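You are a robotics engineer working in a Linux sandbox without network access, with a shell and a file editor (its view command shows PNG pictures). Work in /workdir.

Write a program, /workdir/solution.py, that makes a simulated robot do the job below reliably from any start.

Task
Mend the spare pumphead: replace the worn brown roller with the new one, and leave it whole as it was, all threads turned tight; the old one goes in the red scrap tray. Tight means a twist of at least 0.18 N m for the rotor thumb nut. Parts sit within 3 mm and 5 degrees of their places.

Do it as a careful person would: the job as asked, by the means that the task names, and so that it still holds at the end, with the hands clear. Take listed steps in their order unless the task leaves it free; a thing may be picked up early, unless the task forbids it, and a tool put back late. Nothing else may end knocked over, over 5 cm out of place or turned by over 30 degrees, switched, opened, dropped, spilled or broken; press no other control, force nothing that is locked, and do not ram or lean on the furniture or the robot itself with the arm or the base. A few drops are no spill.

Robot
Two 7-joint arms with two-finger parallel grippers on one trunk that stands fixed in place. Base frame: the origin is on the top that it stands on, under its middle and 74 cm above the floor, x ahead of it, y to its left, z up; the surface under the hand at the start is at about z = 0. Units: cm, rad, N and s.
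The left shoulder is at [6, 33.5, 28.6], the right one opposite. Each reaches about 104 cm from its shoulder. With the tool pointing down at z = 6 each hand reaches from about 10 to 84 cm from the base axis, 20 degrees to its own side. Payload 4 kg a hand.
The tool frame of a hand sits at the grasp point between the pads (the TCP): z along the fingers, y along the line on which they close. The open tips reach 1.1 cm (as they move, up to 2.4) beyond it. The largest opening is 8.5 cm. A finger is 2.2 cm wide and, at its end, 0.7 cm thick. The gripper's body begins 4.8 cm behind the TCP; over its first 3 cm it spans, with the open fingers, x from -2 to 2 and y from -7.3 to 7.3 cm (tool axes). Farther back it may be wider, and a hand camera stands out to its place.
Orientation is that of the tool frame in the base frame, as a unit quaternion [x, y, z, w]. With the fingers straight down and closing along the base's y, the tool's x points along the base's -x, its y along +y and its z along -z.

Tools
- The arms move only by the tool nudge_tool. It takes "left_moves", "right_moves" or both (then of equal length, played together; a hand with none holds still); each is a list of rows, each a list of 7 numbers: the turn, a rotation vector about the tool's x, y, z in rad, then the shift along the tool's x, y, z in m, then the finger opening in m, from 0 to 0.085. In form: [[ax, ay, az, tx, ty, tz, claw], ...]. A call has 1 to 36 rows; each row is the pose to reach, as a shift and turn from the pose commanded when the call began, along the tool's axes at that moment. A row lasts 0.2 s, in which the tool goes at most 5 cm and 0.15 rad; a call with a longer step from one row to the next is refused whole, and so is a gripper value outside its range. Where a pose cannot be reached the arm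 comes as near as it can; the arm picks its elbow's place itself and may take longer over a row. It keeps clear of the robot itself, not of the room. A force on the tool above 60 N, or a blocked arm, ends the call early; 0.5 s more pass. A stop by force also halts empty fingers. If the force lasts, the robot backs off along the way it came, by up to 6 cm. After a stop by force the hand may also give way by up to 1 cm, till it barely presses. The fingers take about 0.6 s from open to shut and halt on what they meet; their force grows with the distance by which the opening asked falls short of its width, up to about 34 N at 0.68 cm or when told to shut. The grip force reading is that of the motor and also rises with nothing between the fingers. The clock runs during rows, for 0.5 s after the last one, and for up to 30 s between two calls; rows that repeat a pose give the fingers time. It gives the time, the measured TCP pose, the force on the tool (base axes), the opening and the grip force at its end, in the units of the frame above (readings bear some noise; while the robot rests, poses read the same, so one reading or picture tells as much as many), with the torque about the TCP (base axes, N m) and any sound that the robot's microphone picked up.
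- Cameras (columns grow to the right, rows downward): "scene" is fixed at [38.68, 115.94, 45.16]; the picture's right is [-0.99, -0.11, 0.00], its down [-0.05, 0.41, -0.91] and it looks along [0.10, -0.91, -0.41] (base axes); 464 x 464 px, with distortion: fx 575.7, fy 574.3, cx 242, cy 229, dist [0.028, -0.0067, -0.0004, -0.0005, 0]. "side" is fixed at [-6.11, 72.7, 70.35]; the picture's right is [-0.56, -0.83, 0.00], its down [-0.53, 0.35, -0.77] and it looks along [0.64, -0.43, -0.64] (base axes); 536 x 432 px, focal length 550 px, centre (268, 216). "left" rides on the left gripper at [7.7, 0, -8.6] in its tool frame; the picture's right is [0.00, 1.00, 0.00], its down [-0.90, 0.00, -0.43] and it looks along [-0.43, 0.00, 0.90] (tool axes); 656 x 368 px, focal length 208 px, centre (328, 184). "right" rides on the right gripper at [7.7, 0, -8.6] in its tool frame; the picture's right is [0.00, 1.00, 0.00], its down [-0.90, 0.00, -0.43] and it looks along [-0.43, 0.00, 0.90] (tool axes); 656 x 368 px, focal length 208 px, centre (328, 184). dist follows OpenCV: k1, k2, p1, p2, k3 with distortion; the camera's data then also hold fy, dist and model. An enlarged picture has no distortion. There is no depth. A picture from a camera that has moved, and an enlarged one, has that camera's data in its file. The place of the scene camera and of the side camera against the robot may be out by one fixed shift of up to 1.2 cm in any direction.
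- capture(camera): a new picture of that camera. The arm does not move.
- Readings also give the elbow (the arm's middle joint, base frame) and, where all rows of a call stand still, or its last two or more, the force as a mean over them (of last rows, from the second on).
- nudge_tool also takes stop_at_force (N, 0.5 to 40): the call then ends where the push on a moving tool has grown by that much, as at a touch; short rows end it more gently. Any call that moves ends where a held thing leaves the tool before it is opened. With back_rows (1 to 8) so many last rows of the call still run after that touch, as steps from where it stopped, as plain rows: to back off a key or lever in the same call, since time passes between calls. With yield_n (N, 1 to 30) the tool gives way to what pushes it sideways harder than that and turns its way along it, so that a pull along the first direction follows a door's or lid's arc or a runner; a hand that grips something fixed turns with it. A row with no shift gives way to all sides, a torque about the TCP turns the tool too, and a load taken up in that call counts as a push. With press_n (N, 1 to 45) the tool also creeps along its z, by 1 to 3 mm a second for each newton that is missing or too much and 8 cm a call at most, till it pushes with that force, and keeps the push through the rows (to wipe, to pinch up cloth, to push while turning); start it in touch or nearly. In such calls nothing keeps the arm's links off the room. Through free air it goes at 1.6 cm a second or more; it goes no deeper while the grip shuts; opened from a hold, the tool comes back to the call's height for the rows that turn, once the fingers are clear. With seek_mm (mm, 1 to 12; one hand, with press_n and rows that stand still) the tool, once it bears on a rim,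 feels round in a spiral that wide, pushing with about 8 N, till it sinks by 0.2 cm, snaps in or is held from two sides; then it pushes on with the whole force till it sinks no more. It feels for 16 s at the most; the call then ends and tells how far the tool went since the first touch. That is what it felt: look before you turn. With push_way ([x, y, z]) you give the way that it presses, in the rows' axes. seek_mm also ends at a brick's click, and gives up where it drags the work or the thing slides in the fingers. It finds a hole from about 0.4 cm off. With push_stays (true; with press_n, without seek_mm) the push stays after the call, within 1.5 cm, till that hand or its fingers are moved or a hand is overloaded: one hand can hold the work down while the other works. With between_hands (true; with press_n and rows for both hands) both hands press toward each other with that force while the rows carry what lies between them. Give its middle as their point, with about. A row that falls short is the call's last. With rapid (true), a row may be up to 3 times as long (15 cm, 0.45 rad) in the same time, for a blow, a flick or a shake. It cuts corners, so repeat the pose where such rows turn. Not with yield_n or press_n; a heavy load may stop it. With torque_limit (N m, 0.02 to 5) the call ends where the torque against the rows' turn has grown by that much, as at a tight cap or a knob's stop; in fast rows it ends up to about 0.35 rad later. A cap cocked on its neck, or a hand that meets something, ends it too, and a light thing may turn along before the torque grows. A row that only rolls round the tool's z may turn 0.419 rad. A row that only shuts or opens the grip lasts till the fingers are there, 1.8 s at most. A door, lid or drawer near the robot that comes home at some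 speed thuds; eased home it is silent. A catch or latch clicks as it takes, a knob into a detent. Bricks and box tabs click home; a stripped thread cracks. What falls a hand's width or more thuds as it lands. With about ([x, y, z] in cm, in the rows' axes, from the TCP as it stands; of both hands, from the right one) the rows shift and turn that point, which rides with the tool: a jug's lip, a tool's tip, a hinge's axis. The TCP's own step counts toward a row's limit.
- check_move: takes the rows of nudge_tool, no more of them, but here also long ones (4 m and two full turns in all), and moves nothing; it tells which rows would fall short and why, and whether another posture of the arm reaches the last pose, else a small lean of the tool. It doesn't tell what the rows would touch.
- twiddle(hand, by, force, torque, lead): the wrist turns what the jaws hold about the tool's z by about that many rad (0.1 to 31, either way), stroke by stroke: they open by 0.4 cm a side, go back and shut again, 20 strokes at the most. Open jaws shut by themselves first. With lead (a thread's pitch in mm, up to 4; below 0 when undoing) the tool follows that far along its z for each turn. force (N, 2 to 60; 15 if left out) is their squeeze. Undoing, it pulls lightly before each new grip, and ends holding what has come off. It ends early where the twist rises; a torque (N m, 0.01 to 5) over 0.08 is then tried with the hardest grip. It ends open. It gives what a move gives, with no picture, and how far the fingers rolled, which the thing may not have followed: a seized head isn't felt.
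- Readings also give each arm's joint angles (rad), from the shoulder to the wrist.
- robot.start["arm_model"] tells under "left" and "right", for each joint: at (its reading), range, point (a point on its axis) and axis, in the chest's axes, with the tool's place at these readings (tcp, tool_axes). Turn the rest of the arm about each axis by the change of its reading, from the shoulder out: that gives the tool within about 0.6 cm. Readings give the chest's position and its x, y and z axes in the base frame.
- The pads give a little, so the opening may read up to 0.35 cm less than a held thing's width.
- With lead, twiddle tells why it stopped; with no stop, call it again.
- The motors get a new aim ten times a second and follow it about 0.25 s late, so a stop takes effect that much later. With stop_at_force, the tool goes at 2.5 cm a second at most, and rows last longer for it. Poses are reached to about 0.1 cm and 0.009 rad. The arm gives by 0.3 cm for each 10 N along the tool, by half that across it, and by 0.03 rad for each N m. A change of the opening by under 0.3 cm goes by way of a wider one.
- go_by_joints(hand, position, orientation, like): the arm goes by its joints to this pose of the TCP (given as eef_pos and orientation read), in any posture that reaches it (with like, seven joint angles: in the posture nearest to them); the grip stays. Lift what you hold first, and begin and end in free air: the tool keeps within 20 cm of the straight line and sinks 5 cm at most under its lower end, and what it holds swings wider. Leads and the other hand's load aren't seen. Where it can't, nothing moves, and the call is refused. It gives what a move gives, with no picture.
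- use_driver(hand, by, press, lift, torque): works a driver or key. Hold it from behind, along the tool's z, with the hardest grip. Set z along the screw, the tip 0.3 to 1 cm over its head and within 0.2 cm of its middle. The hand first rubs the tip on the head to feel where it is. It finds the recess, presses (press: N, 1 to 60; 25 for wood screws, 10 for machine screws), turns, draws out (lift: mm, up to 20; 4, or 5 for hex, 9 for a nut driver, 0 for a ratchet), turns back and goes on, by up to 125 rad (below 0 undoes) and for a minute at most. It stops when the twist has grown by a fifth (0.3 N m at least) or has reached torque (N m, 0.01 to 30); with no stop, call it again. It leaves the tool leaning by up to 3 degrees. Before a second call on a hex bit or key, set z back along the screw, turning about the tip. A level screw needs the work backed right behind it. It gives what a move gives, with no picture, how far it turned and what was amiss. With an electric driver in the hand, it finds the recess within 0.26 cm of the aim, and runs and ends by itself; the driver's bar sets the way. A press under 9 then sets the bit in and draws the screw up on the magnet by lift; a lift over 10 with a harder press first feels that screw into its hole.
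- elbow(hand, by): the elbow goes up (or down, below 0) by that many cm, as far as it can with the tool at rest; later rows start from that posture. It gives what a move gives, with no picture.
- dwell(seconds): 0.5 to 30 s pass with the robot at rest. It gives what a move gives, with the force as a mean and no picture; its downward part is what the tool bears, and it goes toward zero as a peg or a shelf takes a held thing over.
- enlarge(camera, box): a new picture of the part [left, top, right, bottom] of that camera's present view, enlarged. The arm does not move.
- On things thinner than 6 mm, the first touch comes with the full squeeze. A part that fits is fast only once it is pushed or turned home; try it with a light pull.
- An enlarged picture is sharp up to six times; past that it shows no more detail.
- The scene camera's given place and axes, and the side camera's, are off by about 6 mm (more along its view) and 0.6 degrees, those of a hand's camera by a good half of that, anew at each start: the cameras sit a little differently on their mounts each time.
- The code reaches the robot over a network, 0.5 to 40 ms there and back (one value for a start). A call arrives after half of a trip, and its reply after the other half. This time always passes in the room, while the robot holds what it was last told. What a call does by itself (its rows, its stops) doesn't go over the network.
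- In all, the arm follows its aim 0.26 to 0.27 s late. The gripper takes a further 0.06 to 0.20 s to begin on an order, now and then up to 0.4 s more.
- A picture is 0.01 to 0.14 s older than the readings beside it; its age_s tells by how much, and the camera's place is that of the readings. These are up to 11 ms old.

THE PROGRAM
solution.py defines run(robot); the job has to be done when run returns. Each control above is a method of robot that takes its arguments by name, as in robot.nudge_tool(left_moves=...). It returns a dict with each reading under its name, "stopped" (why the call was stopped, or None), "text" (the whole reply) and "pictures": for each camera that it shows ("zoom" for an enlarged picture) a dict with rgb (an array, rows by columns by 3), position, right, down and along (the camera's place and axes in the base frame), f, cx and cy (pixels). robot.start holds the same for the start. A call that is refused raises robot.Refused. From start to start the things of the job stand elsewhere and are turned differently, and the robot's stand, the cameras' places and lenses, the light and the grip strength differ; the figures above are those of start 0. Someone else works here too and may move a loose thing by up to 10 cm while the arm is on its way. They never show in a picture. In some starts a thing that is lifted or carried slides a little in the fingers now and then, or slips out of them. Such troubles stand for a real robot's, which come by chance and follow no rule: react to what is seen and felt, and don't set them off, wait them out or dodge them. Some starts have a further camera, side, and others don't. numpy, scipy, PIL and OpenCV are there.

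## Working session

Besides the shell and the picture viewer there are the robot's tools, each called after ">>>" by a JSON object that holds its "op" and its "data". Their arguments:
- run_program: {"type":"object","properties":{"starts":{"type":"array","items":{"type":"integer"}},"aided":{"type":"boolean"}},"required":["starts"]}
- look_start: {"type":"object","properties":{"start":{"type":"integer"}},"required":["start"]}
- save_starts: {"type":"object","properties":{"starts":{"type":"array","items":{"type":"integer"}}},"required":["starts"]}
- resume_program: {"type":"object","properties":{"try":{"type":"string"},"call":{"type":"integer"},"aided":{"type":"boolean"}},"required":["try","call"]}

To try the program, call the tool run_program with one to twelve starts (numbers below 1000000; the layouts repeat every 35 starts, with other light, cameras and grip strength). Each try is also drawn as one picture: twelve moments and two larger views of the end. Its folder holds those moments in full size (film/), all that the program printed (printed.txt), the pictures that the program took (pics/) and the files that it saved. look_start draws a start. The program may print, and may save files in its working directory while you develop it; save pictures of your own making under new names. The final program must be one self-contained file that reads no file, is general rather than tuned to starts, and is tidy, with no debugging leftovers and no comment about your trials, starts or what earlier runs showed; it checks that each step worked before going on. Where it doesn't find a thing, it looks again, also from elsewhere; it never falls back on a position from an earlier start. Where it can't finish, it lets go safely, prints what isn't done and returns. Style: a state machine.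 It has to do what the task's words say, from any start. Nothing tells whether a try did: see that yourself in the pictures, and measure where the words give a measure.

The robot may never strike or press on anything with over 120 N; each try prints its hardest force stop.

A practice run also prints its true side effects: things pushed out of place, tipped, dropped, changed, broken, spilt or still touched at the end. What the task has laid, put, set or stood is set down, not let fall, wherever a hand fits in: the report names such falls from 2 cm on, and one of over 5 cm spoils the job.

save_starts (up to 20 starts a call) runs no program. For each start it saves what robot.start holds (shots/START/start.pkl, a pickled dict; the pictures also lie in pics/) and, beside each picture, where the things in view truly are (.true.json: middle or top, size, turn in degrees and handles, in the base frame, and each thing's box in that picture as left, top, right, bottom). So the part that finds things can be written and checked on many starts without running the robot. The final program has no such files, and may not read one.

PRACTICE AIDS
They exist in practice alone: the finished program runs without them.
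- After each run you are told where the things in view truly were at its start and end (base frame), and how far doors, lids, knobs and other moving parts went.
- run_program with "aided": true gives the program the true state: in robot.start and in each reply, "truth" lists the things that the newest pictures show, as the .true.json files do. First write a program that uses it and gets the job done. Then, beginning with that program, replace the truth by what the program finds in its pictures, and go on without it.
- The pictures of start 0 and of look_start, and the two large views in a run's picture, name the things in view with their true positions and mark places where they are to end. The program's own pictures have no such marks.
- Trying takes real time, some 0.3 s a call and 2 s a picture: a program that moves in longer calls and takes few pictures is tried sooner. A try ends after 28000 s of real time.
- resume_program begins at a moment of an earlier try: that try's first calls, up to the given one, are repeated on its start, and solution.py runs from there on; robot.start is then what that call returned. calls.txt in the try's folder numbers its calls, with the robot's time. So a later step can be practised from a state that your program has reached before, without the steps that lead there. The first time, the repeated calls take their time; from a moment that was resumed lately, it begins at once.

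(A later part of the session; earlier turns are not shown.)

```bash
cd /workdir; cat src/a_geom.py src/b_view.py src/c_fit.py
```

```text
"""Replaces the worn roller of the spare pumphead.

Lengths are in cm and angles in rad, in the base frame unless said otherwise.
A pose is [x, y, z, tilt about x, tilt about y, yaw] of the middle of a thing's foot.
A stance is [x, y, z, yaw, pitch] of a hand. The hand's frame sits at the TCP, with z toward
the wrist, y along the closing line and the camera on the side of -x.
"""
from collections import namedtuple
from contextlib import suppress
from functools import cached_property, partial

import cv2
import numpy as np
from scipy.optimize import least_squares
from scipy.spatial.transform import Rotation


class Trouble(Exception):
    """Something did not go as it should; the step may be tried again."""


def first_found(results):
    return next((result for result in results if result is not None), None)


# ---------------------------------------------------------------- geometry

UP = np.array([0.0, 0.0, 1.0])
TOOL_AXES = np.diag([-1.0, 1.0, -1.0])      # the tool's axes in the hand's frame

# An upright prism that takes up room: round unless it has few sides, and hollow if it has a bore.
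Post = namedtuple("Post", "x y radius low high sides yaw bore", defaults=(360, 0.0, -np.inf))


def wrap(angle, period=2 * np.pi):
    return (angle + period / 2) % period - period / 2


def heading(angle):
    return np.array([np.cos(angle), np.sin(angle)])


def bearing(v):
    return float(np.arctan2(v[1], v[0]))


def at(xy, z):
    return np.array([xy[0], xy[1], z], float)


def apart(a, b):
    return float(np.hypot(a[0] - b[0], a[1] - b[1]))


def turn(rotvec):
    return Rotation.from_rotvec(rotvec).as_matrix()


def rotvec_of(axes):
    return Rotation.from_matrix(axes).as_rotvec()


def pose_at(xy, z=0.0, yaw=0.0):
    return np.array([xy[0], xy[1], z, 0.0, 0.0, yaw])


def axes_of(pose):
    return turn([pose[3], pose[4], 0.0]) @ turn(pose[5] * UP)


def pose_from(place, axes):
    x, y, z = axes[:, 2]
    tilt = np.arctan2(np.hypot(x, y), z) * heading(bearing((-y, x)))
    return np.array([*place, *tilt, bearing((turn([*tilt, 0.0]).T @ axes)[:, 0])])


def tilt_of(pose):
    return float(np.hypot(pose[3], pose[4]))


def placed(points, pose):
    return points @ axes_of(pose).T + pose[:3]


def hand_axes(yaw, pitch):
    return turn(yaw * UP) @ turn([0.0, pitch, 0.0])


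def tip_reach(opening):
    """How far the finger tips stand beyond the TCP at an opening."""
    return np.sqrt(5.715 ** 2 - (opening / 2 - 0.55) ** 2) - 3.255


def outside(points, post):
    """How far points lie outside a post, seen from above."""
    dx, dy = points[..., 0] - post.x, points[..., 1] - post.y
    radius = np.hypot(dx, dy)
    if post.sides < 12:
        radius = radius * np.cos(wrap(np.arctan2(dy, dx) - post.yaw, 2 * np.pi / post.sides))
    return np.maximum(radius - post.radius, post.bore - radius)


def rise_over(points, posts, margin=0.0):
    """How far a set of points has to rise to be clear of the table and of the posts under it."""
    ground = np.zeros(points.shape[:-1])
    for post in posts:
        ground = np.maximum(ground, post.high * (outside(points, post) < margin))
    return (ground - points[..., 2]).max(-1)


def in_sight(points, eye, posts):
    """Which points none of the posts hides from the eye."""
    seen = np.ones(points.shape[:-1], bool)
    ray = eye - points + 1e-9
    for post in posts:
        ends = [np.clip((z - points[..., 2]) / ray[..., 2], 0, 1) for z in (post.low, post.high)]
        off = points[..., :2] - (post.x, post.y)
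        nearest = np.clip(-(off * ray[..., :2]).sum(-1) / (ray[..., :2] ** 2).sum(-1), *ends)
        seen &= (ends[1] <= ends[0]) | (outside(points + nearest[..., None] * ray, post) > 0)
    return seen


# ---------------------------------------------------------------- pictures

# Colours are told against the table's, as logarithms, so that the light and the camera's cast drop out.
Tint = namedtuple("Tint", "red red_spread green green_spread darkest lightest")
TABLE = Tint(0.0, 0.13, 0.0, 0.06, -0.5, 9.0)
WHITE = Tint(0.29, 0.15, -0.01, 0.07, -0.15, 9.0)
STEEL = Tint(0.26, 0.18, 0.0, 0.08, -0.7, 9.0)
BLACK = Tint(0.28, 0.3, -0.01, 0.12, -9.0, -0.45)
BRASS = Tint(1.35, 0.8, 0.29, 0.22, -9.0, 9.0)
BROWN = Tint(0.94, 0.42, -0.03, 0.15, -9.0, 9.0)
NAVY = Tint(-0.03, 0.22, -0.07, 0.07, -9.0, -0.3)
RED = Tint(1.2, 0.7, -0.46, 0.26, -9.0, 9.0)
GREEN = Tint(-0.04, 0.35, 0.55, 0.33, -9.0, 9.0)


def sample(image, pixels):
    grid = np.clip(pixels, -1e4, 1e4).astype(np.float32)
    grid = grid.reshape(-1, grid.shape[-2], 2)
    values = cv2.remap(image, grid, None, cv2.INTER_LINEAR, borderMode=cv2.BORDER_REPLICATE)
    return values.reshape(pixels.shape[:-1] + image.shape[2:])


class Camera:
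    """A hand camera's place, axes and lens; the trim corrects how it sits on its mount."""

    def __init__(self, picture):
        u, _, vt = np.linalg.svd(np.array([picture[k] for k in ("right", "down", "along")], float).T)
        self.given_place, self.given_axes = np.array(picture["position"], float), u @ vt
        self.focal = float(picture["f"])
        self.middle = np.array([picture["cx"], picture["cy"]], float) - 0.5
        self.size = np.array(np.shape(picture["rgb"])[1::-1])
        self.trim = np.zeros(6)

    @property
    def place(self):
        return self.given_place + self.given_axes @ self.trim[:3]

    def refer_to(self, place, axes):
        """From now on the camera is told in this frame."""
        self.given_place, self.given_axes = (self.given_place - place) @ axes, axes.T @ self.given_axes

    def local(self, points):
        return (points - self.place) @ (self.given_axes @ turn(self.trim[3:]))

    def project(self, points):
        local = self.local(points)
        return self.middle + self.focal * local[..., :2] / np.maximum(local[..., 2:], 1e-3)

    def scale(self, point):
        """Pixels per cm at a point."""
        return self.focal / max(self.local(point)[2], 1.0)


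class View(Camera):
    """A picture by a hand camera, with the hand as it stood."""

    def __init__(self, picture, hand):
        super().__init__(picture)
        self.level = np.log(np.asarray(picture["rgb"], np.float32) + 12)
        self.trim, self.cast = hand.trim, hand.cast
        self.hand_axes, self.opening = hand.axes, hand.opening
        self.hand_place = self.given_place - hand.axes @ np.mean(hand.mounts, 0)
        self.slopes = {}

    def ride_with_hand(self):
        self.refer_to(self.hand_place, self.hand_axes)
        self.hand_place, self.hand_axes = np.zeros(3), np.eye(3)
        return self

    def sees(self, points):
        """Which points lie in the picture and are not behind the hand itself."""
        pixel = self.project(points)
        seen = ((pixel > 3) & (pixel < self.size - 4)).all(-1)
        eye, local = ((p - self.hand_place) @ self.hand_axes for p in (self.place, points))
        eye[1], local[..., 1] = 0.0, np.abs(local[..., 1])
        ray = local - eye + 1e-9
        tip, half = tip_reach(self.opening), self.opening / 2
        for low, high in (([-1.3, half + 0.03, -tip - 0.2], [1.3, half + 1.5, 4.0]),
                          ([-2.2, half - 0.1, 3.4 - tip], [2.2, 7.8, 9.0]),
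                          ([-2.5, -1.0, 4.4], [2.5, 5.0, 12.0])):
            a, b = (low - eye) / ray, (high - eye) / ray
            enter, leave = np.minimum(a, b).max(-1), np.maximum(a, b).min(-1)
            seen &= ~((enter < leave) & (enter < 1) & (leave > 0))
        return seen

    @cached_property
    def hues(self):
        """Red against blue, and green against both."""
        r, g, b = cv2.split(cv2.GaussianBlur(self.level, (0, 0), 0.8))
        return np.dstack([r - b, g - (r + b) / 2])

    @cached_property
    def brightness(self):
        """Brightness against that of the table nearby."""
        level = cv2.GaussianBlur(self.level.mean(2), (0, 0), 0.8)
        weight = self.hue_likeness(TABLE) * np.exp(2 * (level - level.max())) + 1e-6
        total, count = (cv2.blur(cv2.blur(image, (121, 121)), (121, 121)) for image in (weight * level, weight))
        return level - total / count

    def hue_likeness(self, tint):
        off = (self.hues - self.cast - (tint.red, tint.green)) / (tint.red_spread, tint.green_spread)
        return np.exp(-(off ** 2).sum(2) ** 2).astype(np.float32)

    def likeness(self, tint):
        """How well each pixel has a tint, from 0 to 1."""
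        within = np.minimum(self.brightness - tint.darkest, tint.lightest - self.brightness)
        return self.hue_likeness(tint) * np.clip(0.5 + 5 * within, 0, 1)

    def edge_strength(self, pixels, normals, blur):
        """The contrast of an edge with these normals at these pixels."""
        if blur not in self.slopes:
            level = cv2.GaussianBlur(self.level, (0, 0), blur)
            self.slopes[blur] = [cv2.Sobel(level, cv2.CV_32F, dx, 1 - dx, scale=(blur + 0.5) / 8) for dx in (1, 0)]
        gx, gy = (sample(slope, pixels) for slope in self.slopes[blur])
        nx, ny = normals[..., :1], normals[..., 1:]
        across, along = (np.linalg.norm(slope, axis=-1) for slope in (gx * nx + gy * ny, gy * nx - gx * ny))
        return np.maximum(across - 1.5 * along, 0)


# ---------------------------------------------------------------- outlines and their fit
# An outline is a function that gives, for an eye in the thing's own frame, rows of [point, tangent].

def circle(radius, z, centre=(0.0, 0.0), count=36):
    a = (np.arange(count) + 0.5) * 2 * np.pi / count
    c, s, zero = np.cos(a), np.sin(a), np.zeros(count)
    return np.column_stack([centre[0] + radius * c, centre[1] + radius * s, zero + z, -s, c, zero])


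def polygon(apothem, z, sides, count):
    rows = []
    for k in range(sides):
        out, along = heading(2 * np.pi * k / sides), heading(2 * np.pi * k / sides + np.pi / 2)
        for t in np.linspace(-0.85, 0.85, count) * apothem * np.tan(np.pi / sides):
            rows.append([*(apothem * out + t * along), z, *along, 0.0])
    return np.array(rows)


def contour(rim, low, high, eye):
    """Of an upright prism with this rim, the parts of its upper and lower edge that bound it."""
    facing = (eye[0] - rim[:, 0]) * rim[:, 4] - (eye[1] - rim[:, 1]) * rim[:, 3] > 0
    return np.vstack([rim[facing != (eye[2] > high)] + [0, 0, high, 0, 0, 0],
                      rim[facing == (eye[2] > low)] + [0, 0, low, 0, 0, 0]])


def drum(radius, low, high, eye):
    """The contour of an upright cylinder with eased edges."""
    rows = [contour(circle(radius - 0.04, 0.0), low + 0.03, high - 0.03, eye)]
    distance = np.hypot(eye[0], eye[1])
    if distance > 1.5 * radius:
        for side in (-1, 1):
            flank = radius * heading(bearing(eye) + side * np.arccos(radius / distance))
            rows += [[*flank, z, 0, 0, 1] for z in np.arange(low + 0.2, high - 0.1, 0.3)]
    return np.vstack(rows)


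def visible_outline(view, outline, pose, posts):
    """The outline's points that show in a view, in the thing's frame, and their normals in the picture."""
    axes = axes_of(pose)
    rows = outline((view.place - pose[:3]) @ axes)
    points = placed(rows[:, :3], pose)
    seen = view.sees(points) & in_sight(points, view.place, posts)
    tangents = (view.project(points + 0.01 * rows[:, 3:] @ axes.T) - view.project(points))[seen]
    tangents /= np.linalg.norm(tangents, axis=1, keepdims=True) + 1e-12
    return rows[seen, :3], tangents[:, ::-1] * (1, -1)


def support(strength):
    return strength ** 2 / (strength ** 2 + 0.025 ** 2)


def level_shifts(reach, step):
    ticks = np.arange(-np.ceil(reach / step), np.ceil(reach / step) + 1) * step
    return np.array([(x, y, 0.0) for x in ticks for y in ticks])


def search(views, outline, poses, reach, posts=(), rise=None):
    """Of these poses, each shifted level within a reach, the one whose outline lies best on the edges.

    With rise, a function of a pose and its shifts, each trial is also set to the height that it tells."""
    scale = views[0].scale(poses[0][:3])
    step = max(reach / 14, (4.5 if rise else 1.5) / scale)
    blur = round(np.clip(0.6 * step * scale, 1, 4))
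    level = level_shifts(reach, step)
    best, best_score = poses[0], 0.0
    for pose in poses:
        shifts = level + rise(pose, level)[:, None] * UP if rise else level
        scores = np.zeros(len(shifts))
        for view in views:
            points, normals = visible_outline(view, outline, pose, posts)
            if len(points) >= 12:
                pixels = view.project(placed(points, pose) + shifts[:, None])
                scores += support(view.edge_strength(pixels, normals, blur) / 2).mean(1)
        if scores.max() > best_score:
            best, best_score = pose + [*shifts[scores.argmax()], 0, 0, 0], scores.max()
    return best


def nearest_edges(view, pixels, normals, width):
    """Along each normal, the offset of the likeliest edge and the support that it gives."""
    offsets = np.arange(-np.ceil(width) - 1, np.ceil(width) + 1.1, 0.5)
    strength = view.edge_strength(pixels[:, None] + offsets[:, None] * normals[:, None], normals[:, None], 1)
    left, mid, right = strength[:, :-2], strength[:, 1:-1], strength[:, 2:]
    worth = ((mid >= left) & (mid > right)) * np.sqrt(mid) * np.exp(-(offsets[1:-1] / width) ** 2)
    pick = (np.arange(len(pixels)), worth.argmax(1))
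    between = (left - right)[pick] / np.minimum(2 * (left - 2 * mid + right)[pick], -1e-9)
    return offsets[1:-1][pick[1]] + 0.5 * np.clip(between, -1, 1), support(mid[pick]) * (worth[pick] > 0)


def edge_misses(view, outline, pose, free, posts, reach):
    """A row for each visible point: how far its edge is off, the edge's support, and how the free parts
    of the pose move the point. Lengths are in units of the width of the strip that is searched."""
    points, normals = visible_outline(view, outline, pose, posts)
    if len(points) < 12:
        return np.zeros((0, 2 + len(free)))
    pixels, width = view.project(placed(points, pose)), max(reach * view.scale(pose[:3]), 2.0)
    gap, weight = nearest_edges(view, pixels, normals, width)
    slopes = [((view.project(placed(points, pose + 1e-3 * np.eye(6)[k])) - pixels) * normals).sum(1) for k in free]
    return np.column_stack([gap / width, weight, *(1e3 * slope / width for slope in slopes)])


def fit(views, outline, pose, spread, posts=(), slack=0.2):
    """Pulls an outline onto the edges; spread tells how far each part of the pose may be off (0: not at all).

    Gives the pose and the share of the outline that lies on edges."""
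    free = np.flatnonzero(spread)
    stiffness = 0.4 / np.array(spread, float)[free] ** 2
    first, pose, share = pose, pose.copy(), 0.0
    for reach in np.append(np.geomspace(slack, 0.08, 4), 0.08):
        rows = np.vstack([edge_misses(view, outline, pose, free, posts, reach) for view in views])
        if len(rows) == 0:
            return pose, 0.0
        gap, weight, slope = rows[:, 0], rows[:, 1], rows[:, 2:]
        step = np.zeros(len(free))
        for _ in range(5):
            trust = weight / (1 + (2.5 * (gap - slope @ step)) ** 2) ** 2
            step = np.linalg.solve(slope.T * trust @ slope + np.diag(stiffness),
                                   slope.T @ (trust * gap) + stiffness * (first - pose)[free])
        pose[free] += step
        share = float(np.mean(weight * (np.abs(gap - slope @ step) < 0.7)))
    return pose, share


def fit_mount(views, outline, poses):
    """From the pose that one standing thing seems to have in each view: its true pose and the camera's trim."""
    points = [visible_outline(view, outline, pose, ())[0] for view, pose in zip(views, poses)]
    marks = [view.project(placed(p, pose)) for view, p, pose in zip(views, points, poses)]

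    def misses(values):
        rows = [values[3:] / [0.25, 0.25, 0.6, 0.005, 0.005, 0.005]]
        for view, p, mark in zip(views, points, marks):
            view.trim = values[3:]
            rows.append(0.2 * (view.project(placed(p, pose_at(values, 0.0, values[2]))) - mark).ravel())
        return np.concatenate(rows)

    values = least_squares(misses, [*poses[0][[0, 1, 5]], *np.zeros(6)], loss="soft_l1", x_scale="jac").x
    return pose_at(values, 0.0, values[2]), values[3:]
```

```bash
cd /workdir; cat src/d_things.py src/e_hand.py
```

```text
# ---------------------------------------------------------------- the things

PIN_CIRCLE, PIN_TOP, SHAFT_TOP = 2.1, 6.5, 8.5
THIRD = 2 * np.pi / 3


class Part:
    """A turned part of the pumphead: its shape, how it is gripped and mounted, and where it is."""

    def __init__(self, name, tint, drum, grip, seat, entry, foot=None, bore=0.35, holes=(), rims=()):
        self.name, self.tint = name, tint
        self.radius, self.low, self.high = drum     # the drum that the fingers take
        self.foot = foot or self.radius             # its radius below the drum
        self.girth = max(self.foot, self.radius)
        self.even = self.low == 0                   # both its ends are alike
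        self.bore, self.holes, self.rims = bore, holes, rims
        self.grip = grip            # the TCP's height over its foot
        self.seat = seat            # its foot's height when mounted
        self.entry = entry          # its foot's height where it meets what it is mounted on
        self.pose = None
        self.mounted = False
        self.home = None            # its pose on the pumphead, in the pumphead's frame

    def outline(self, eye, holes=False):
        rows = [drum(self.radius, self.low, self.high, eye)]
        if self.bore and not 0 < eye[2] < self.high:
            centres = [(0.0, 0.0), *(self.holes if holes else ())]
            rows += [circle(self.bore, self.high * (eye[2] > 0), centre, 14) for centre in centres]
        body = [Post(0, 0, self.radius + 0.1, self.low, self.high), Post(0, 0, self.foot - 0.1, 0.1, self.low - 0.4)]
        for rim in (circle(self.foot - 0.05, z, count=20) for z in self.rims):
            rows.append(rim[in_sight(rim[:, :3], eye, body)])
        return np.vstack(rows)

    def outline_with_holes(self, eye):
        return self.outline(eye, holes=True)

    def shell(self, inset=0.0):
        """Points on its surface."""
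        rings = [(self.foot, z) for z in np.linspace(0, self.low, int(self.low / 2.5) + 2)]
        rings += [(self.radius, (self.low + self.high) / 2), (self.radius, self.high)]
        rings += [(self.radius / 2, 0.0)] * (self.radius > 2)
        return np.vstack([circle(radius - inset, z, count=int(4 * radius) + 6)[:, :3] for radius, z in rings])

    def middle(self, pose):
        """The middle of the drum."""
        return placed((self.low + self.high) / 2 * UP, pose)

    def width(self, axis):
        """Its width between the fingers, with its axis as given in the hand's frame."""
        return self.high if abs(axis[1]) > 0.7 else 2 * self.radius

    def posts(self, pose):
        if tilt_of(pose) > 0.3:
            points = placed(self.shell(), pose)
            return [Post(*points.mean(0)[:2], np.hypot(self.girth, self.high / 2), 0, points[:, 2].max())]
        x, y, z = pose[:3]
        return [Post(x, y, self.foot, z, z + self.low), Post(x, y, self.radius, z + self.low, z + self.high)]


def make_parts():
    holes = [PIN_CIRCLE * heading(k * THIRD) for k in range(3)]
    return (Part("cover", NAVY, (1.4, 7.1, 8.93), grip=9.7, seat=3.0, entry=4.0, foot=4.75, bore=0, rims=(0, 6.82)),
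            Part("thumb nut", BLACK, (1.26, 0.7, 1.7), grip=2.7, seat=7.8, entry=SHAFT_TOP, foot=0.9, bore=0.3),
            Part("collar", BRASS, (1.1, 0.0, 1.2), grip=2.65, seat=6.6, entry=SHAFT_TOP),
            Part("disc", STEEL, (2.8, 0.0, 0.6), grip=2.1, seat=6.0, entry=SHAFT_TOP, holes=holes),
            Part("worn roller", BROWN, (1.0, 0.0, 2.4), grip=3.5, seat=3.5, entry=PIN_TOP),
            Part("new roller", WHITE, (1.0, 0.0, 2.4), grip=3.5, seat=3.5, entry=PIN_TOP))


def body_outline(eye):
    """The pumphead's square plate and eight-sided body."""
    rows = np.vstack([polygon(6.4, 1.0, 4, 16), contour(polygon(5.24, 0.0, 8, 7), 1.0, 2.95, eye)])
    return rows[in_sight(rows[:, :3], eye, [Post(0, 0, 5.1, 1.0, 2.9), Post(0, 0, 3.1, 3.0, 6.6)])]


def whole_outline(eye):
    """The same with the disc and the cover's knob."""
    rows = np.vstack([body_outline(eye), circle(2.8, 6.53)])
    return np.vstack([rows[in_sight(rows[:, :3], eye, [Post(0, 0, 1.5, 7.0, 12.1)])], drum(1.4, 10.05, 12.0, eye)])


# ---------------------------------------------------------------- the table

class Chart:
    """The table from above: how far it goes and where it is bare."""

    CELL = 0.5

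    def __init__(self):
        self.grid = np.dstack(np.meshgrid(np.arange(-15, 95, self.CELL), np.arange(-95, 95, self.CELL), indexing="ij"))
        self.bare = np.zeros(self.grid.shape[:2], bool)
        self.top = np.zeros(self.grid.shape[:2], bool)

    def distances(self, xy):
        return np.linalg.norm(self.grid - np.asarray(xy)[:2], axis=2)

    def laid_out(self, view, image, z, posts=()):
        """A picture laid on the level z, and where it shows something other than the hand and the posts."""
        eye, points = view.place, np.dstack([self.grid, np.full(self.top.shape, float(z))])
        seen = view.sees(points) & (self.distances(eye) < 2.2 * (eye[2] - z))
        seen[seen] = in_sight(eye + (points[seen] - eye) * eye[2] / (eye[2] - z), eye, posts)
        return sample(image, view.project(points)), seen

    def cast_of(self, view):
        """The table's hue in a view: the commonest one in front of the robot."""
        hues, seen = self.laid_out(view, view.hues, 0.0)
        hues = hues[seen & (self.distances((20, 0)) < 35)]
        if len(hues) < 400:
            raise Trouble("the table is not in view")
        trials = hues[::len(hues) // 200]
        near = [(np.abs(hues - trial) < (0.05, 0.025)).all(1) for trial in trials]
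        return hues[max(near, key=np.sum)].mean(0)

    def add(self, view, posts=(), renew=False):
        like, seen = self.laid_out(view, view.likeness(TABLE), 0.0, posts)
        self.bare = np.where(seen, like > 0.5, self.bare) if renew else self.bare | (seen & (like > 0.5))
        solid = cv2.morphologyEx((self.bare | self.top).astype(np.uint8), cv2.MORPH_OPEN, np.ones((7, 7), np.uint8))
        patches = cv2.findContours(solid, cv2.RETR_EXTERNAL, cv2.CHAIN_APPROX_SIMPLE)[0]
        if patches:
            hull = cv2.convexHull(max(patches, key=cv2.contourArea))
            self.top = cv2.fillConvexPoly(np.zeros_like(solid), hull, 1) > 0

    def within(self, inner, outer):
        size = int(outer / self.CELL)
        radii = np.hypot(*np.mgrid[-size:size + 1, -size:size + 1]) * self.CELL
        return ((radii >= inner) & (radii <= outer)).astype(np.float32)

    def sightings(self, view, image, radius, z, posts=(), count=3):
        """The likeliest places on the table of a patch of this radius in a likeness picture."""
        like, seen = self.laid_out(view, image, z, posts)
        like, seen = like * seen, seen.astype(np.float32)
        core, ring = self.within(0, 0.85 * radius), self.within(1.6 * radius + 0.5, 1.6 * radius + 2.5)
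        score = cv2.filter2D(like, -1, core / core.sum())
        score -= cv2.filter2D(like, -1, ring) / (cv2.filter2D(seen, -1, ring) + 1)
        score *= self.top
        places = []
        while len(places) < count and score.max() > 0.2:
            place = self.grid[np.unravel_index(score.argmax(), score.shape)]
            score[self.distances(place) < 2 * radius + 1] = 0
            for _ in range(3):
                weight = like * (self.distances(place) < 1.6 * radius + 0.5) + 1e-12
                place = np.tensordot(weight, self.grid, 2) / weight.sum()
            places.append(place)
        return places

    def room(self, mask):
        """Each cell's distance from the edge of a mask."""
        return cv2.distanceTransform(mask.astype(np.uint8), cv2.DIST_L2, 5) * self.CELL


# ---------------------------------------------------------------- the hands

TRAVEL = 16.0       # the TCP's height on the way, with nothing in the fingers
MAX_TWIST = 2.45    # how far the wrist is turned either way from its middle
ROOM = 1.6          # how much wider than a part the fingers open


def raised(stance, by):
    return stance + [0, 0, by, 0, 0]


def hand_balls(opening):
    """The hand as balls [x, y, z, radius] in its own frame: fingers, links, body, camera, wrist."""
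    half, tip = opening / 2, tip_reach(opening)
    side = np.array([[-0.6, half + 0.4, 0.5 - tip, 0.5], [0.6, half + 0.4, 0.5 - tip, 0.5],
                     [0, half + 0.6, 2.2 - tip, 1.0], [0, half + 1.5, 5.2 - tip, 1.9],
                     [0, 5.4, 7.5, 2.0], [-6, 2.5, 16, 2.5]])
    return np.vstack([side, side * [1, -1, 1, 1], [-8.3, 0, 10.1, 2.3], [3.7, 0, 10.5, 2.3],
                      [[0, 0, z, 4.6] for z in (11, 18, 25, 32)]])


def lowest(stance, balls, posts, margin=0.0):
    """The least height of a stance at which these balls stay over the table and the posts."""
    undersides = stance[:3] + balls[:, :3] @ hand_axes(*stance[3:]).T - balls[:, 3:] * UP
    return stance[2] + rise_over(undersides, posts, margin + balls[:, 3])


def crowding(stance, balls, posts):
    """A cost that grows as these balls come near the posts."""
    centres = stance[:3] + balls[:, :3] @ hand_axes(*stance[3:]).T
    gaps = np.array([np.hypot(np.maximum(outside(centres, post), 0), np.maximum(centres[:, 2] - post.high, 0))
                     for post in posts]) - balls[:, 3]
    return float((np.maximum(2 - gaps.min(1), 0) ** 2).sum())


class Hand:
    """One arm with its gripper and camera."""

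    def __init__(self, robot, side):
        self.robot, self.side, self.reading = robot, side, robot.start
        model = robot.start["arm_model"][side]
        self.shoulder = at(model["point"][0], model["point"][1][2]) + robot.start["chest position"]
        self.wrist_sense = -np.sign(np.dot(model["axis"][6], model["tool_axes"][2]))
        self.aim = self.place, self.axes    # the pose that the arm is believed to be told
        self.gap = 8.5                      # the opening that the fingers are told
        self.sounds = ""
        self.camera = Camera(robot.start["pictures"][side])
        self.camera.refer_to(self.place, self.axes)
        self.mounts = [self.camera.given_place]     # the camera's place on the hand, as each picture gives it
        self.trim, self.cast, self.calibrated = np.zeros(6), None, False
        _, azimuth, _, twist, _ = self.polar(self.stance)
        self.lookout = self.from_polar([30.0, azimuth, 51.0, np.clip(twist, -2.6, 2.6), 0.0])
        self.porch = self.from_polar([32.0, azimuth, 46.0, 0.0, 0.0])       # on the way to the rest
        self.rest = self.from_polar([58.0, azimuth, 85.0, 0.0, 1.4])        # over the other arm's way

    def read(self, name):
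        return np.array(self.reading[f"{self.side}_{name}"], float)

    @property
    def place(self):
        return self.read("eef_pos")

    @property
    def axes(self):
        return Rotation.from_quat(self.read("orientation")).as_matrix() @ TOOL_AXES

    @property
    def opening(self):
        return float(self.read("gripper_width"))

    @property
    def stance(self):
        place, axes = self.aim
        by_wrist = bearing(place - self.shoulder) + np.pi + self.wrist_sense * self.read("joint angles")[6]
        yaw = by_wrist + wrap(bearing((axes[1, 1], -axes[0, 1])) - by_wrist)
        return np.array([*place, yaw, np.arctan2(-axes[2, 0], axes[2, 2])])

    @property
    def twist(self):
        return self.polar(self.stance)[3]

    @property
    def parked(self):
        return self.place[2] > self.lookout[2] + 5

    # Ways are laid out as [radius, azimuth, z, twist, pitch] round the shoulder,
    # so that they keep their distance from it and the wrist stays within its range.

    def polar(self, stance):
        azimuth = bearing(stance[:3] - self.shoulder)
        return np.array([apart(stance, self.shoulder), azimuth, stance[2], stance[3] - azimuth - np.pi, stance[4]])

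    def from_polar(self, polar):
        radius, azimuth, z, twist, pitch = polar
        return np.array([*(self.shoulder[:2] + radius * heading(azimuth)), z, twist + azimuth + np.pi, pitch])

    def unwound(self, stance):
        """The same stance with the wrist turned least."""
        twist = self.polar(stance)[3]
        return stance + [0, 0, 0, wrap(twist) - twist, 0]

    def over(self, xy, z, twist=None):
        """An upright stance as near over a place as the arm easily gets."""
        twist = np.clip(self.twist, -2.0, 2.0) if twist is None else twist
        offset = np.asarray(xy)[:2] - self.shoulder[:2]
        return self.from_polar([np.clip(np.linalg.norm(offset), 23, 62), bearing(offset), z, twist, 0.0])

    def spans(self, stance):
        """Whether the wrist's distance from the shoulder and its twist are within the arm's range."""
        wrist = stance[:3] + 31 * hand_axes(*stance[3:])[:, 2]
        return 24.0 < np.linalg.norm(wrist - self.shoulder) < 71.5 and abs(self.polar(stance)[3]) <= MAX_TWIST + 0.01

    def way(self, stances, pace, turn_pace=0.13):
        """The stances, a row apart, that lead from the present one through these."""
        corners, way = [self.polar(stance) for stance in (self.stance, *stances)], []
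        for a, b in zip(corners, corners[1:]):
            d = b - a
            length, angle = np.linalg.norm([d[0], d[1] * max(a[0], b[0]), d[2]]), np.hypot(d[1] + d[3], d[4])
            shares = np.linspace(0, 1, int(max(length / pace, angle / turn_pace)) + 2)[1:]
            way += [self.from_polar(a + share * d) for share in shares]
        return way

    def poses(self, stances, pace, turn_pace=0.13):
        return [(stance[:3], hand_axes(*stance[3:])) for stance in self.way(stances, pace, turn_pace)]

    def corners_to(self, stance):
        """The corners of a way that crosses over all things and ends over a stance."""
        here, there = self.stance, raised(stance, max(TRAVEL - stance[2], 0))
        if self.parked:
            return [self.porch, there]
        return [raised(here, TRAVEL - here[2]), there] if here[2] < TRAVEL - 1 else [there]

    def rows(self, poses):
        place, tool = self.aim[0], self.aim[1] @ TOOL_AXES
        rows, last = [], np.zeros(3)
        for there, axes in poses:
            short = rotvec_of(tool.T @ axes @ TOOL_AXES)
            long = short * (1 - 2 * np.pi / (np.linalg.norm(short) + 1e-9))
            last = long if np.linalg.norm(long - last) < np.linalg.norm(short - last) - 1 else short
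            rows.append([*last.tolist(), *((there - place) @ tool / 100).tolist(), self.gap / 100])
        return {f"{self.side}_moves": rows}

    def can_reach(self, stance):
        poses = self.poses(self.corners_to(stance) + [stance], 14.0, 0.45)
        return "short" not in self.robot.check_move(**self.rows(poses[-36:]))["text"]

    def take_reading(self, reading):
        self.reading = reading
        self.aim = self.place, self.axes
        self.sounds += f" {reading.get('heard', '')}"
        return reading["stopped"]

    def play(self, poses, **options):
        """Runs rows through these poses; gives why the call was stopped, if it was."""
        stopped = self.take_reading(self.robot.nudge_tool(**self.rows(poses), **options))
        if not stopped and "press_n" not in options and np.linalg.norm(self.place - poses[-1][0]) < 1.0:
            self.aim = poses[-1]
        return stopped

    def go(self, *stances, pace=3.5):
        """A move through free air. Half of what it misses by is taken as a bias and made up for in the next."""
        poses = self.poses(stances, pace)
        for first in range(0, len(poses), 22):
            place, axes = poses[first:first + 22][-1]
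            stopped = self.play(poses[first:first + 22])
            miss, turned = self.place - place, rotvec_of(self.axes @ axes.T)
            if stopped or np.linalg.norm(miss) > 1.0 or np.linalg.norm(turned) > 0.08:
                self.aim = self.place, self.axes
                raise Trouble(f"the {self.side} hand did not get to its place ({stopped or 'it fell short'})")
        self.aim = place + 0.5 * miss, turn(0.4 * turned) @ axes

    def travel(self, stance):
        self.go(*self.corners_to(stance))
        self.raise_elbow()

    def raise_elbow(self):
        """Brings the elbow back up if it has swung out to a side."""
        out, elbow = heading(bearing(self.place - self.shoulder)), self.read("elbow") - self.shoulder
        if abs(out[0] * elbow[1] - out[1] * elbow[0]) > 15:
            self.take_reading(self.robot.elbow(hand=self.side, by=15))

    def settle(self, stance):
        for _ in range(3):
            self.go(stance, pace=1.5)
            if np.linalg.norm(self.place - stance[:3]) < 0.1:
                return

    def feel(self, rise, pace, force):
        """A move straight up or down that ends at a touch; tells whether it was ended."""
        place, axes = self.aim
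        heights = np.linspace(0, rise, min(int(abs(rise) / pace), 35) + 2)[1:]
        return bool(self.play([(place + z * UP, axes) for z in heights], stop_at_force=force))

    def seek(self, width_mm, force):
        """Presses down and feels round for the hole."""
        down = -UP @ self.aim[1] @ TOOL_AXES
        self.play([self.aim] * 4, press_n=force, seek_mm=width_mm, push_way=down.tolist())

    def set_fingers(self, gap):
        self.gap = min(gap, 8.5)
        self.play([self.aim] * 2)

    def twiddle(self, **options):
        stopped = self.take_reading(self.robot.twiddle(hand=self.side, **options))
        self.gap = 0.0 if self.read("gripper_force") > 5 else self.opening
        return stopped or ""

    def park(self):
        if not self.parked:
            self.go(*self.corners_to(self.porch), self.rest)

    def view_of(self, picture):
        self.mounts.append((picture["position"] - self.place) @ self.axes)
        return View(picture, self)

    def look(self):
        return self.view_of(self.robot.capture(camera=self.side)["pictures"][self.side])

    def look_at(self, point, half):
        """An enlarged picture of what lies within half of a point."""
        local, size = (point - self.place) @ self.axes, self.camera.size
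        reach = np.clip(half * self.camera.scale(local), 30, size[1] / 2)
        middle = np.clip(self.camera.project(local), reach, size - reach)
        box = [int(v) for v in (*(middle - reach), *(middle + reach))]
        return self.view_of(self.robot.enlarge(camera=self.side, box=box)["pictures"]["zoom"])
```

```bash
cd /workdir; cat src/f_scene.py
```

```text
# ---------------------------------------------------------------- what is known of the bench

LEANING = 0.2       # the tilt from which a part no longer counts as upright
SURE = 0.68         # the score from which a part counts as seen


def widened(posts, margin):
    return [post._replace(radius=post.radius + margin) for post in posts]


class Bench:
    """Where the things are, and the looks that tell it."""

    def __init__(self, hands):
        self.hands, self.chart = hands, Chart()
        self.cover, self.nut, self.collar, self.disc, self.worn, self.new = self.parts = make_parts()
        self.head = None            # the pumphead's pose
        self.pins = []              # the three rollers' homes
        self.scrap = None           # the middles of the red and the green tray
        self.spares = None

    def robot_posts(self):
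        return [Post(*hand.shoulder[:2], 5.5, 0, 45) for hand in self.hands] + [Post(0, 0, 5.5, 0, 60)]

    def head_posts(self):
        """The plate, the body, the rotor with its ring and shaft, the pins and the sound rollers."""
        if self.head is None:
            return []
        x, y, yaw = self.head[[0, 1, 5]]
        posts = [Post(x, y, 6.4, 0, 1.0, 4, yaw), Post(x, y, 5.24, 0, 3.0, 8, yaw), Post(x, y, 3.1, 0, 3.5),
                 Post(x, y, 4.35, 0, 4.0, bore=3.65), Post(x, y, 0.55, 0, 6.0), Post(x, y, 0.3, 0, SHAFT_TOP)]
        for home in self.pins:
            x, y, _ = placed(home[:3], self.head)
            posts += [Post(x, y, 0.3, 0, PIN_TOP)] + [Post(x, y, 1.0, 0, 5.9)] * (home is not self.worn.home)
        return posts

    def part_posts(self, but=None):
        return [post for part in self.parts if part is not but and part.pose is not None
                for post in part.posts(part.pose)]

    def solids(self, but=None):
        """What a part can rest on."""
        floors = [Post(*xy, 5.5, 0, 0.4) for xy in (self.scrap, self.spares) if xy is not None]
        return self.head_posts() + self.part_posts(but) + floors

    def obstacles(self, but=None):
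        """The same with the trays' rims."""
        trays = ((self.scrap, 7.8, 2.8), (self.spares, 6.7, 1.2))
        return self.solids(but) + [Post(*xy, radius, 0, top) for xy, radius, top in trays if xy is not None]

    def seat_of(self, part):
        return pose_from(placed(part.home[:3], self.head), axes_of(self.head) @ axes_of(part.home))

    def is_seated(self, part, pose):
        return np.linalg.norm(pose[:3] - self.seat_of(part)[:3]) < 0.3 and tilt_of(pose) * part.girth < 0.2

    def by_head(self, part, pose, within=9.0):
        """Whether a part is so near the pumphead that it may touch it."""
        return apart(part.middle(pose), self.head) < within + part.girth

    def place_head(self, pose):
        self.head = pose
        for part in self.parts:
            if part.mounted:
                part.pose = self.seat_of(part)

    def set_mounted(self, part, home=None):
        part.home = part.home if home is None else home
        part.mounted, part.pose = True, self.seat_of(part)

    def free_spot(self, part, hands):
        """A bare place for a part, near the pumphead, with room for the fingers and easy to reach."""
        chart = self.chart
        free = chart.bare & chart.top & (chart.distances(self.head) > 8.0)
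        for post in self.obstacles(but=part) + widened(self.robot_posts(), 6.0):
            free &= outside(chart.grid, post) > 0
        room = chart.room(free) - part.girth
        cost = chart.distances(self.head) + 4 * np.maximum(7 - room, 0) + 1000 * (room < 2.5)
        cost += 2 * np.maximum(14 - chart.room(chart.top), 0)
        for hand in hands:
            radius = chart.distances(hand.shoulder)
            cost += 3 * np.maximum(np.abs(radius - 46) - 14, 0) + 1000 * (np.abs(radius - 47) > 21)
        if cost.min() > 1000:
            raise Trouble(f"there is no room to set the {part.name} down")
        return chart.grid[np.unravel_index(cost.argmin(), cost.shape)]

    # ---- looking for the pumphead and the trays

    def overview(self, hand, posts=()):
        view = hand.look()
        if hand.cast is None:
            view.cast = hand.cast = self.chart.cast_of(view)
        self.chart.add(view, self.robot_posts() + self.head_posts() + self.part_posts() + list(posts),
                       renew=self.head is not None and view.place[2] < 45)
        return view

    def see_head(self, hand, poses, reach, posts=()):
        """A close look for the pumphead near one of these poses."""
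        views = [hand.look_at(poses[0][:3] + 2 * UP, 8.5 + reach)]
        posts = list(posts) + [Post(*poses[0][:2], 1.5, 7.0, 12.1 if self.cover.mounted else 9.5)]
        pose = search(views, body_outline, poses, reach, posts)
        pose, share = fit(views, body_outline, pose, [1, 1, 0 if hand.calibrated else 0.5, 0, 0, 0.1], posts, 0.3)
        return pose if share > 0.5 else None

    def spot_head(self, hand, view):
        other = 1 - view.likeness(TABLE) - view.hue_likeness(RED) - view.hue_likeness(GREEN)
        yaw = 0.0 if self.head is None else self.head[5]
        for xy in self.chart.sightings(view, other, 6.0, 1.5, self.robot_posts()):
            pose = self.see_head(hand, [pose_at(xy, 0, yaw + a) for a in np.linspace(-0.75, 0.75, 16)], 3.0)
            if pose is not None:
                return pose_at(pose, 0.0, pose[5])
        return None

    def spot_tray(self, _, view, tint=RED):
        places = self.chart.sightings(view, view.likeness(tint), 5.0, 1.0, count=1)
        return places[0] if places else None

    def share_of(self, tint, views, points, posts=()):
        """How many of these points, of those in sight, have a tint's hue."""
        likeness = [0.0]
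        for view in views:
            seen = view.sees(points) & in_sight(points, view.place, posts)
            likeness += list(sample(view.hue_likeness(tint), view.project(points))[seen])
        return float(np.mean(likeness))

    def red_round(self, hand, xy, radius, posts):
        """How much of a ring round a place lies in the scrap tray."""
        ring = circle(radius, 0.4, xy)[:, :3]
        return self.share_of(RED, [hand.look_at(at(xy, 0.4), radius + 1.5)], ring, posts)

    # ---- looking for the parts

    def judge(self, views, part, pose, spread, posts=()):
        """Fits a part near a pose. Gives the pose, and how well outline and colour bear it out."""
        pose, share = fit(views, part.outline, pose, [*spread, 0.0], posts)
        if part.holes:
            spins = [pose + [0, 0, 0, 0, 0, a] for a in np.arange(-THIRD / 2, THIRD / 2, 0.06)]
            pose = search(views, part.outline_with_holes, spins, 0.05, posts)
            pose, share = fit(views, part.outline_with_holes, pose, [*spread, 0.1], posts)
        body = placed(circle(0.6 * part.radius, part.high - 0.2, count=24)[:, :3], pose)
        return pose, share * min(1.0, 0.3 + 2 * self.share_of(part.tint, views, body, posts))

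    def rises(self, part, pose, shifts):
        """How far a part has to rise from a pose, at each of these shifts, to rest on what is under it."""
        posts = [post for post in self.solids(but=part) if apart(post, pose) < post.radius + part.high + 8]
        return rise_over(placed(part.shell(inset=0.15), pose) + shifts[:, None], posts)

    def tilted(self, part, xy, tilt, count):
        """Poses of a part on the table with this tilt, toward so many sides, and its drum over a place."""
        poses, yaw = [], 0.0 if part.pose is None else part.pose[5]
        for side in np.arange(count) * 2 * np.pi / count:
            pose = np.array([0.0, 0.0, 0.0, *(tilt * heading(side)), yaw])
            pose[:2] = xy[:2] - part.middle(pose)[:2]
            pose[2] = rise_over(placed(part.shell(), pose), [post for post in self.solids(part) if post.high < 0.5])
            poses.append(pose)
        return poses

    def resting_poses(self, part, xy):
        """The ways in which a part can stand or lie on the table, in groups of one kind each."""
        kinds = [(0.0, 1)] + [(np.pi, 1)] * (part is self.nut) + [(np.pi / 2, 24)]
        return [self.tilted(part, xy, tilt, count) for tilt, count in kinds]

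    def see_part(self, hand, part, groups, reach):
        """A close look for a part near these groups of poses. Gives its pose, or None."""
        views = [hand.look_at(part.middle(groups[0][0]), part.girth + reach + 1.5)]
        posts, best, best_score = self.solids(but=part), None, SURE
        for poses in groups:
            tilt = 0.15 if LEANING < tilt_of(poses[0]) < 3.0 else 0.0
            start = search(views, part.outline, poses, reach, posts)
            pose, score = self.judge(views, part, start, [1, 1, 0.03 if hand.calibrated else 0.5, tilt, tilt], posts)
            if score > best_score:
                best, best_score = pose + [0, 0, part.middle(start)[2] - part.middle(pose)[2], 0, 0, 0], score + 0.03
        return best

    def spot_part(self, hand, view, part):
        """Looks for a part that lies free on the table."""
        posts = self.robot_posts() + widened(self.head_posts() + self.part_posts(but=part), 0.5)
        for xy in self.chart.sightings(view, view.likeness(part.tint), part.radius, (part.low + part.high) / 2, posts):
            pose = self.see_part(hand, part, self.resting_poses(part, xy), max(1.5, 0.35 * part.high))
            if pose is not None:
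                return pose
        return None

    def comb(self, views, part, centre):
        """Looks in several views for a part that rests in any pose on or against the things round a place."""
        step = np.clip(0.5 / np.hypot(part.girth, part.high / 2), 0.2, 0.35)
        most = np.pi / 2 + np.pi / 2 * (part is self.nut)
        tilts = np.linspace(0, most, int(most / step) + 1)
        poses = [pose for tilt in tilts
                 for pose in self.tilted(part, centre, tilt, 1 + int(2 * np.pi * np.sin(tilt) / step))]
        starts = [] if part.home is None else [self.seat_of(part)]
        for shift in level_shifts(10.0, 5.0):
            if np.linalg.norm(shift) < 12.0:
                trials = [pose + [*shift, 0, 0, 0] for pose in poses]
                start = search(views, part.outline, trials, 2.4, rise=partial(self.rises, part))
                starts.append(fit(views, part.outline, start, [1, 1, 1, 0.3, 0.3, 0], self.solids(but=part), 0.5)[0])
        pose, score = max((self.judge(views, part, start, [0.5, 0.5, 0.5, 0.2, 0.2], self.solids(but=part))
                           for start in starts), key=lambda result: result[1])
        return pose if score > 0.62 else None
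```

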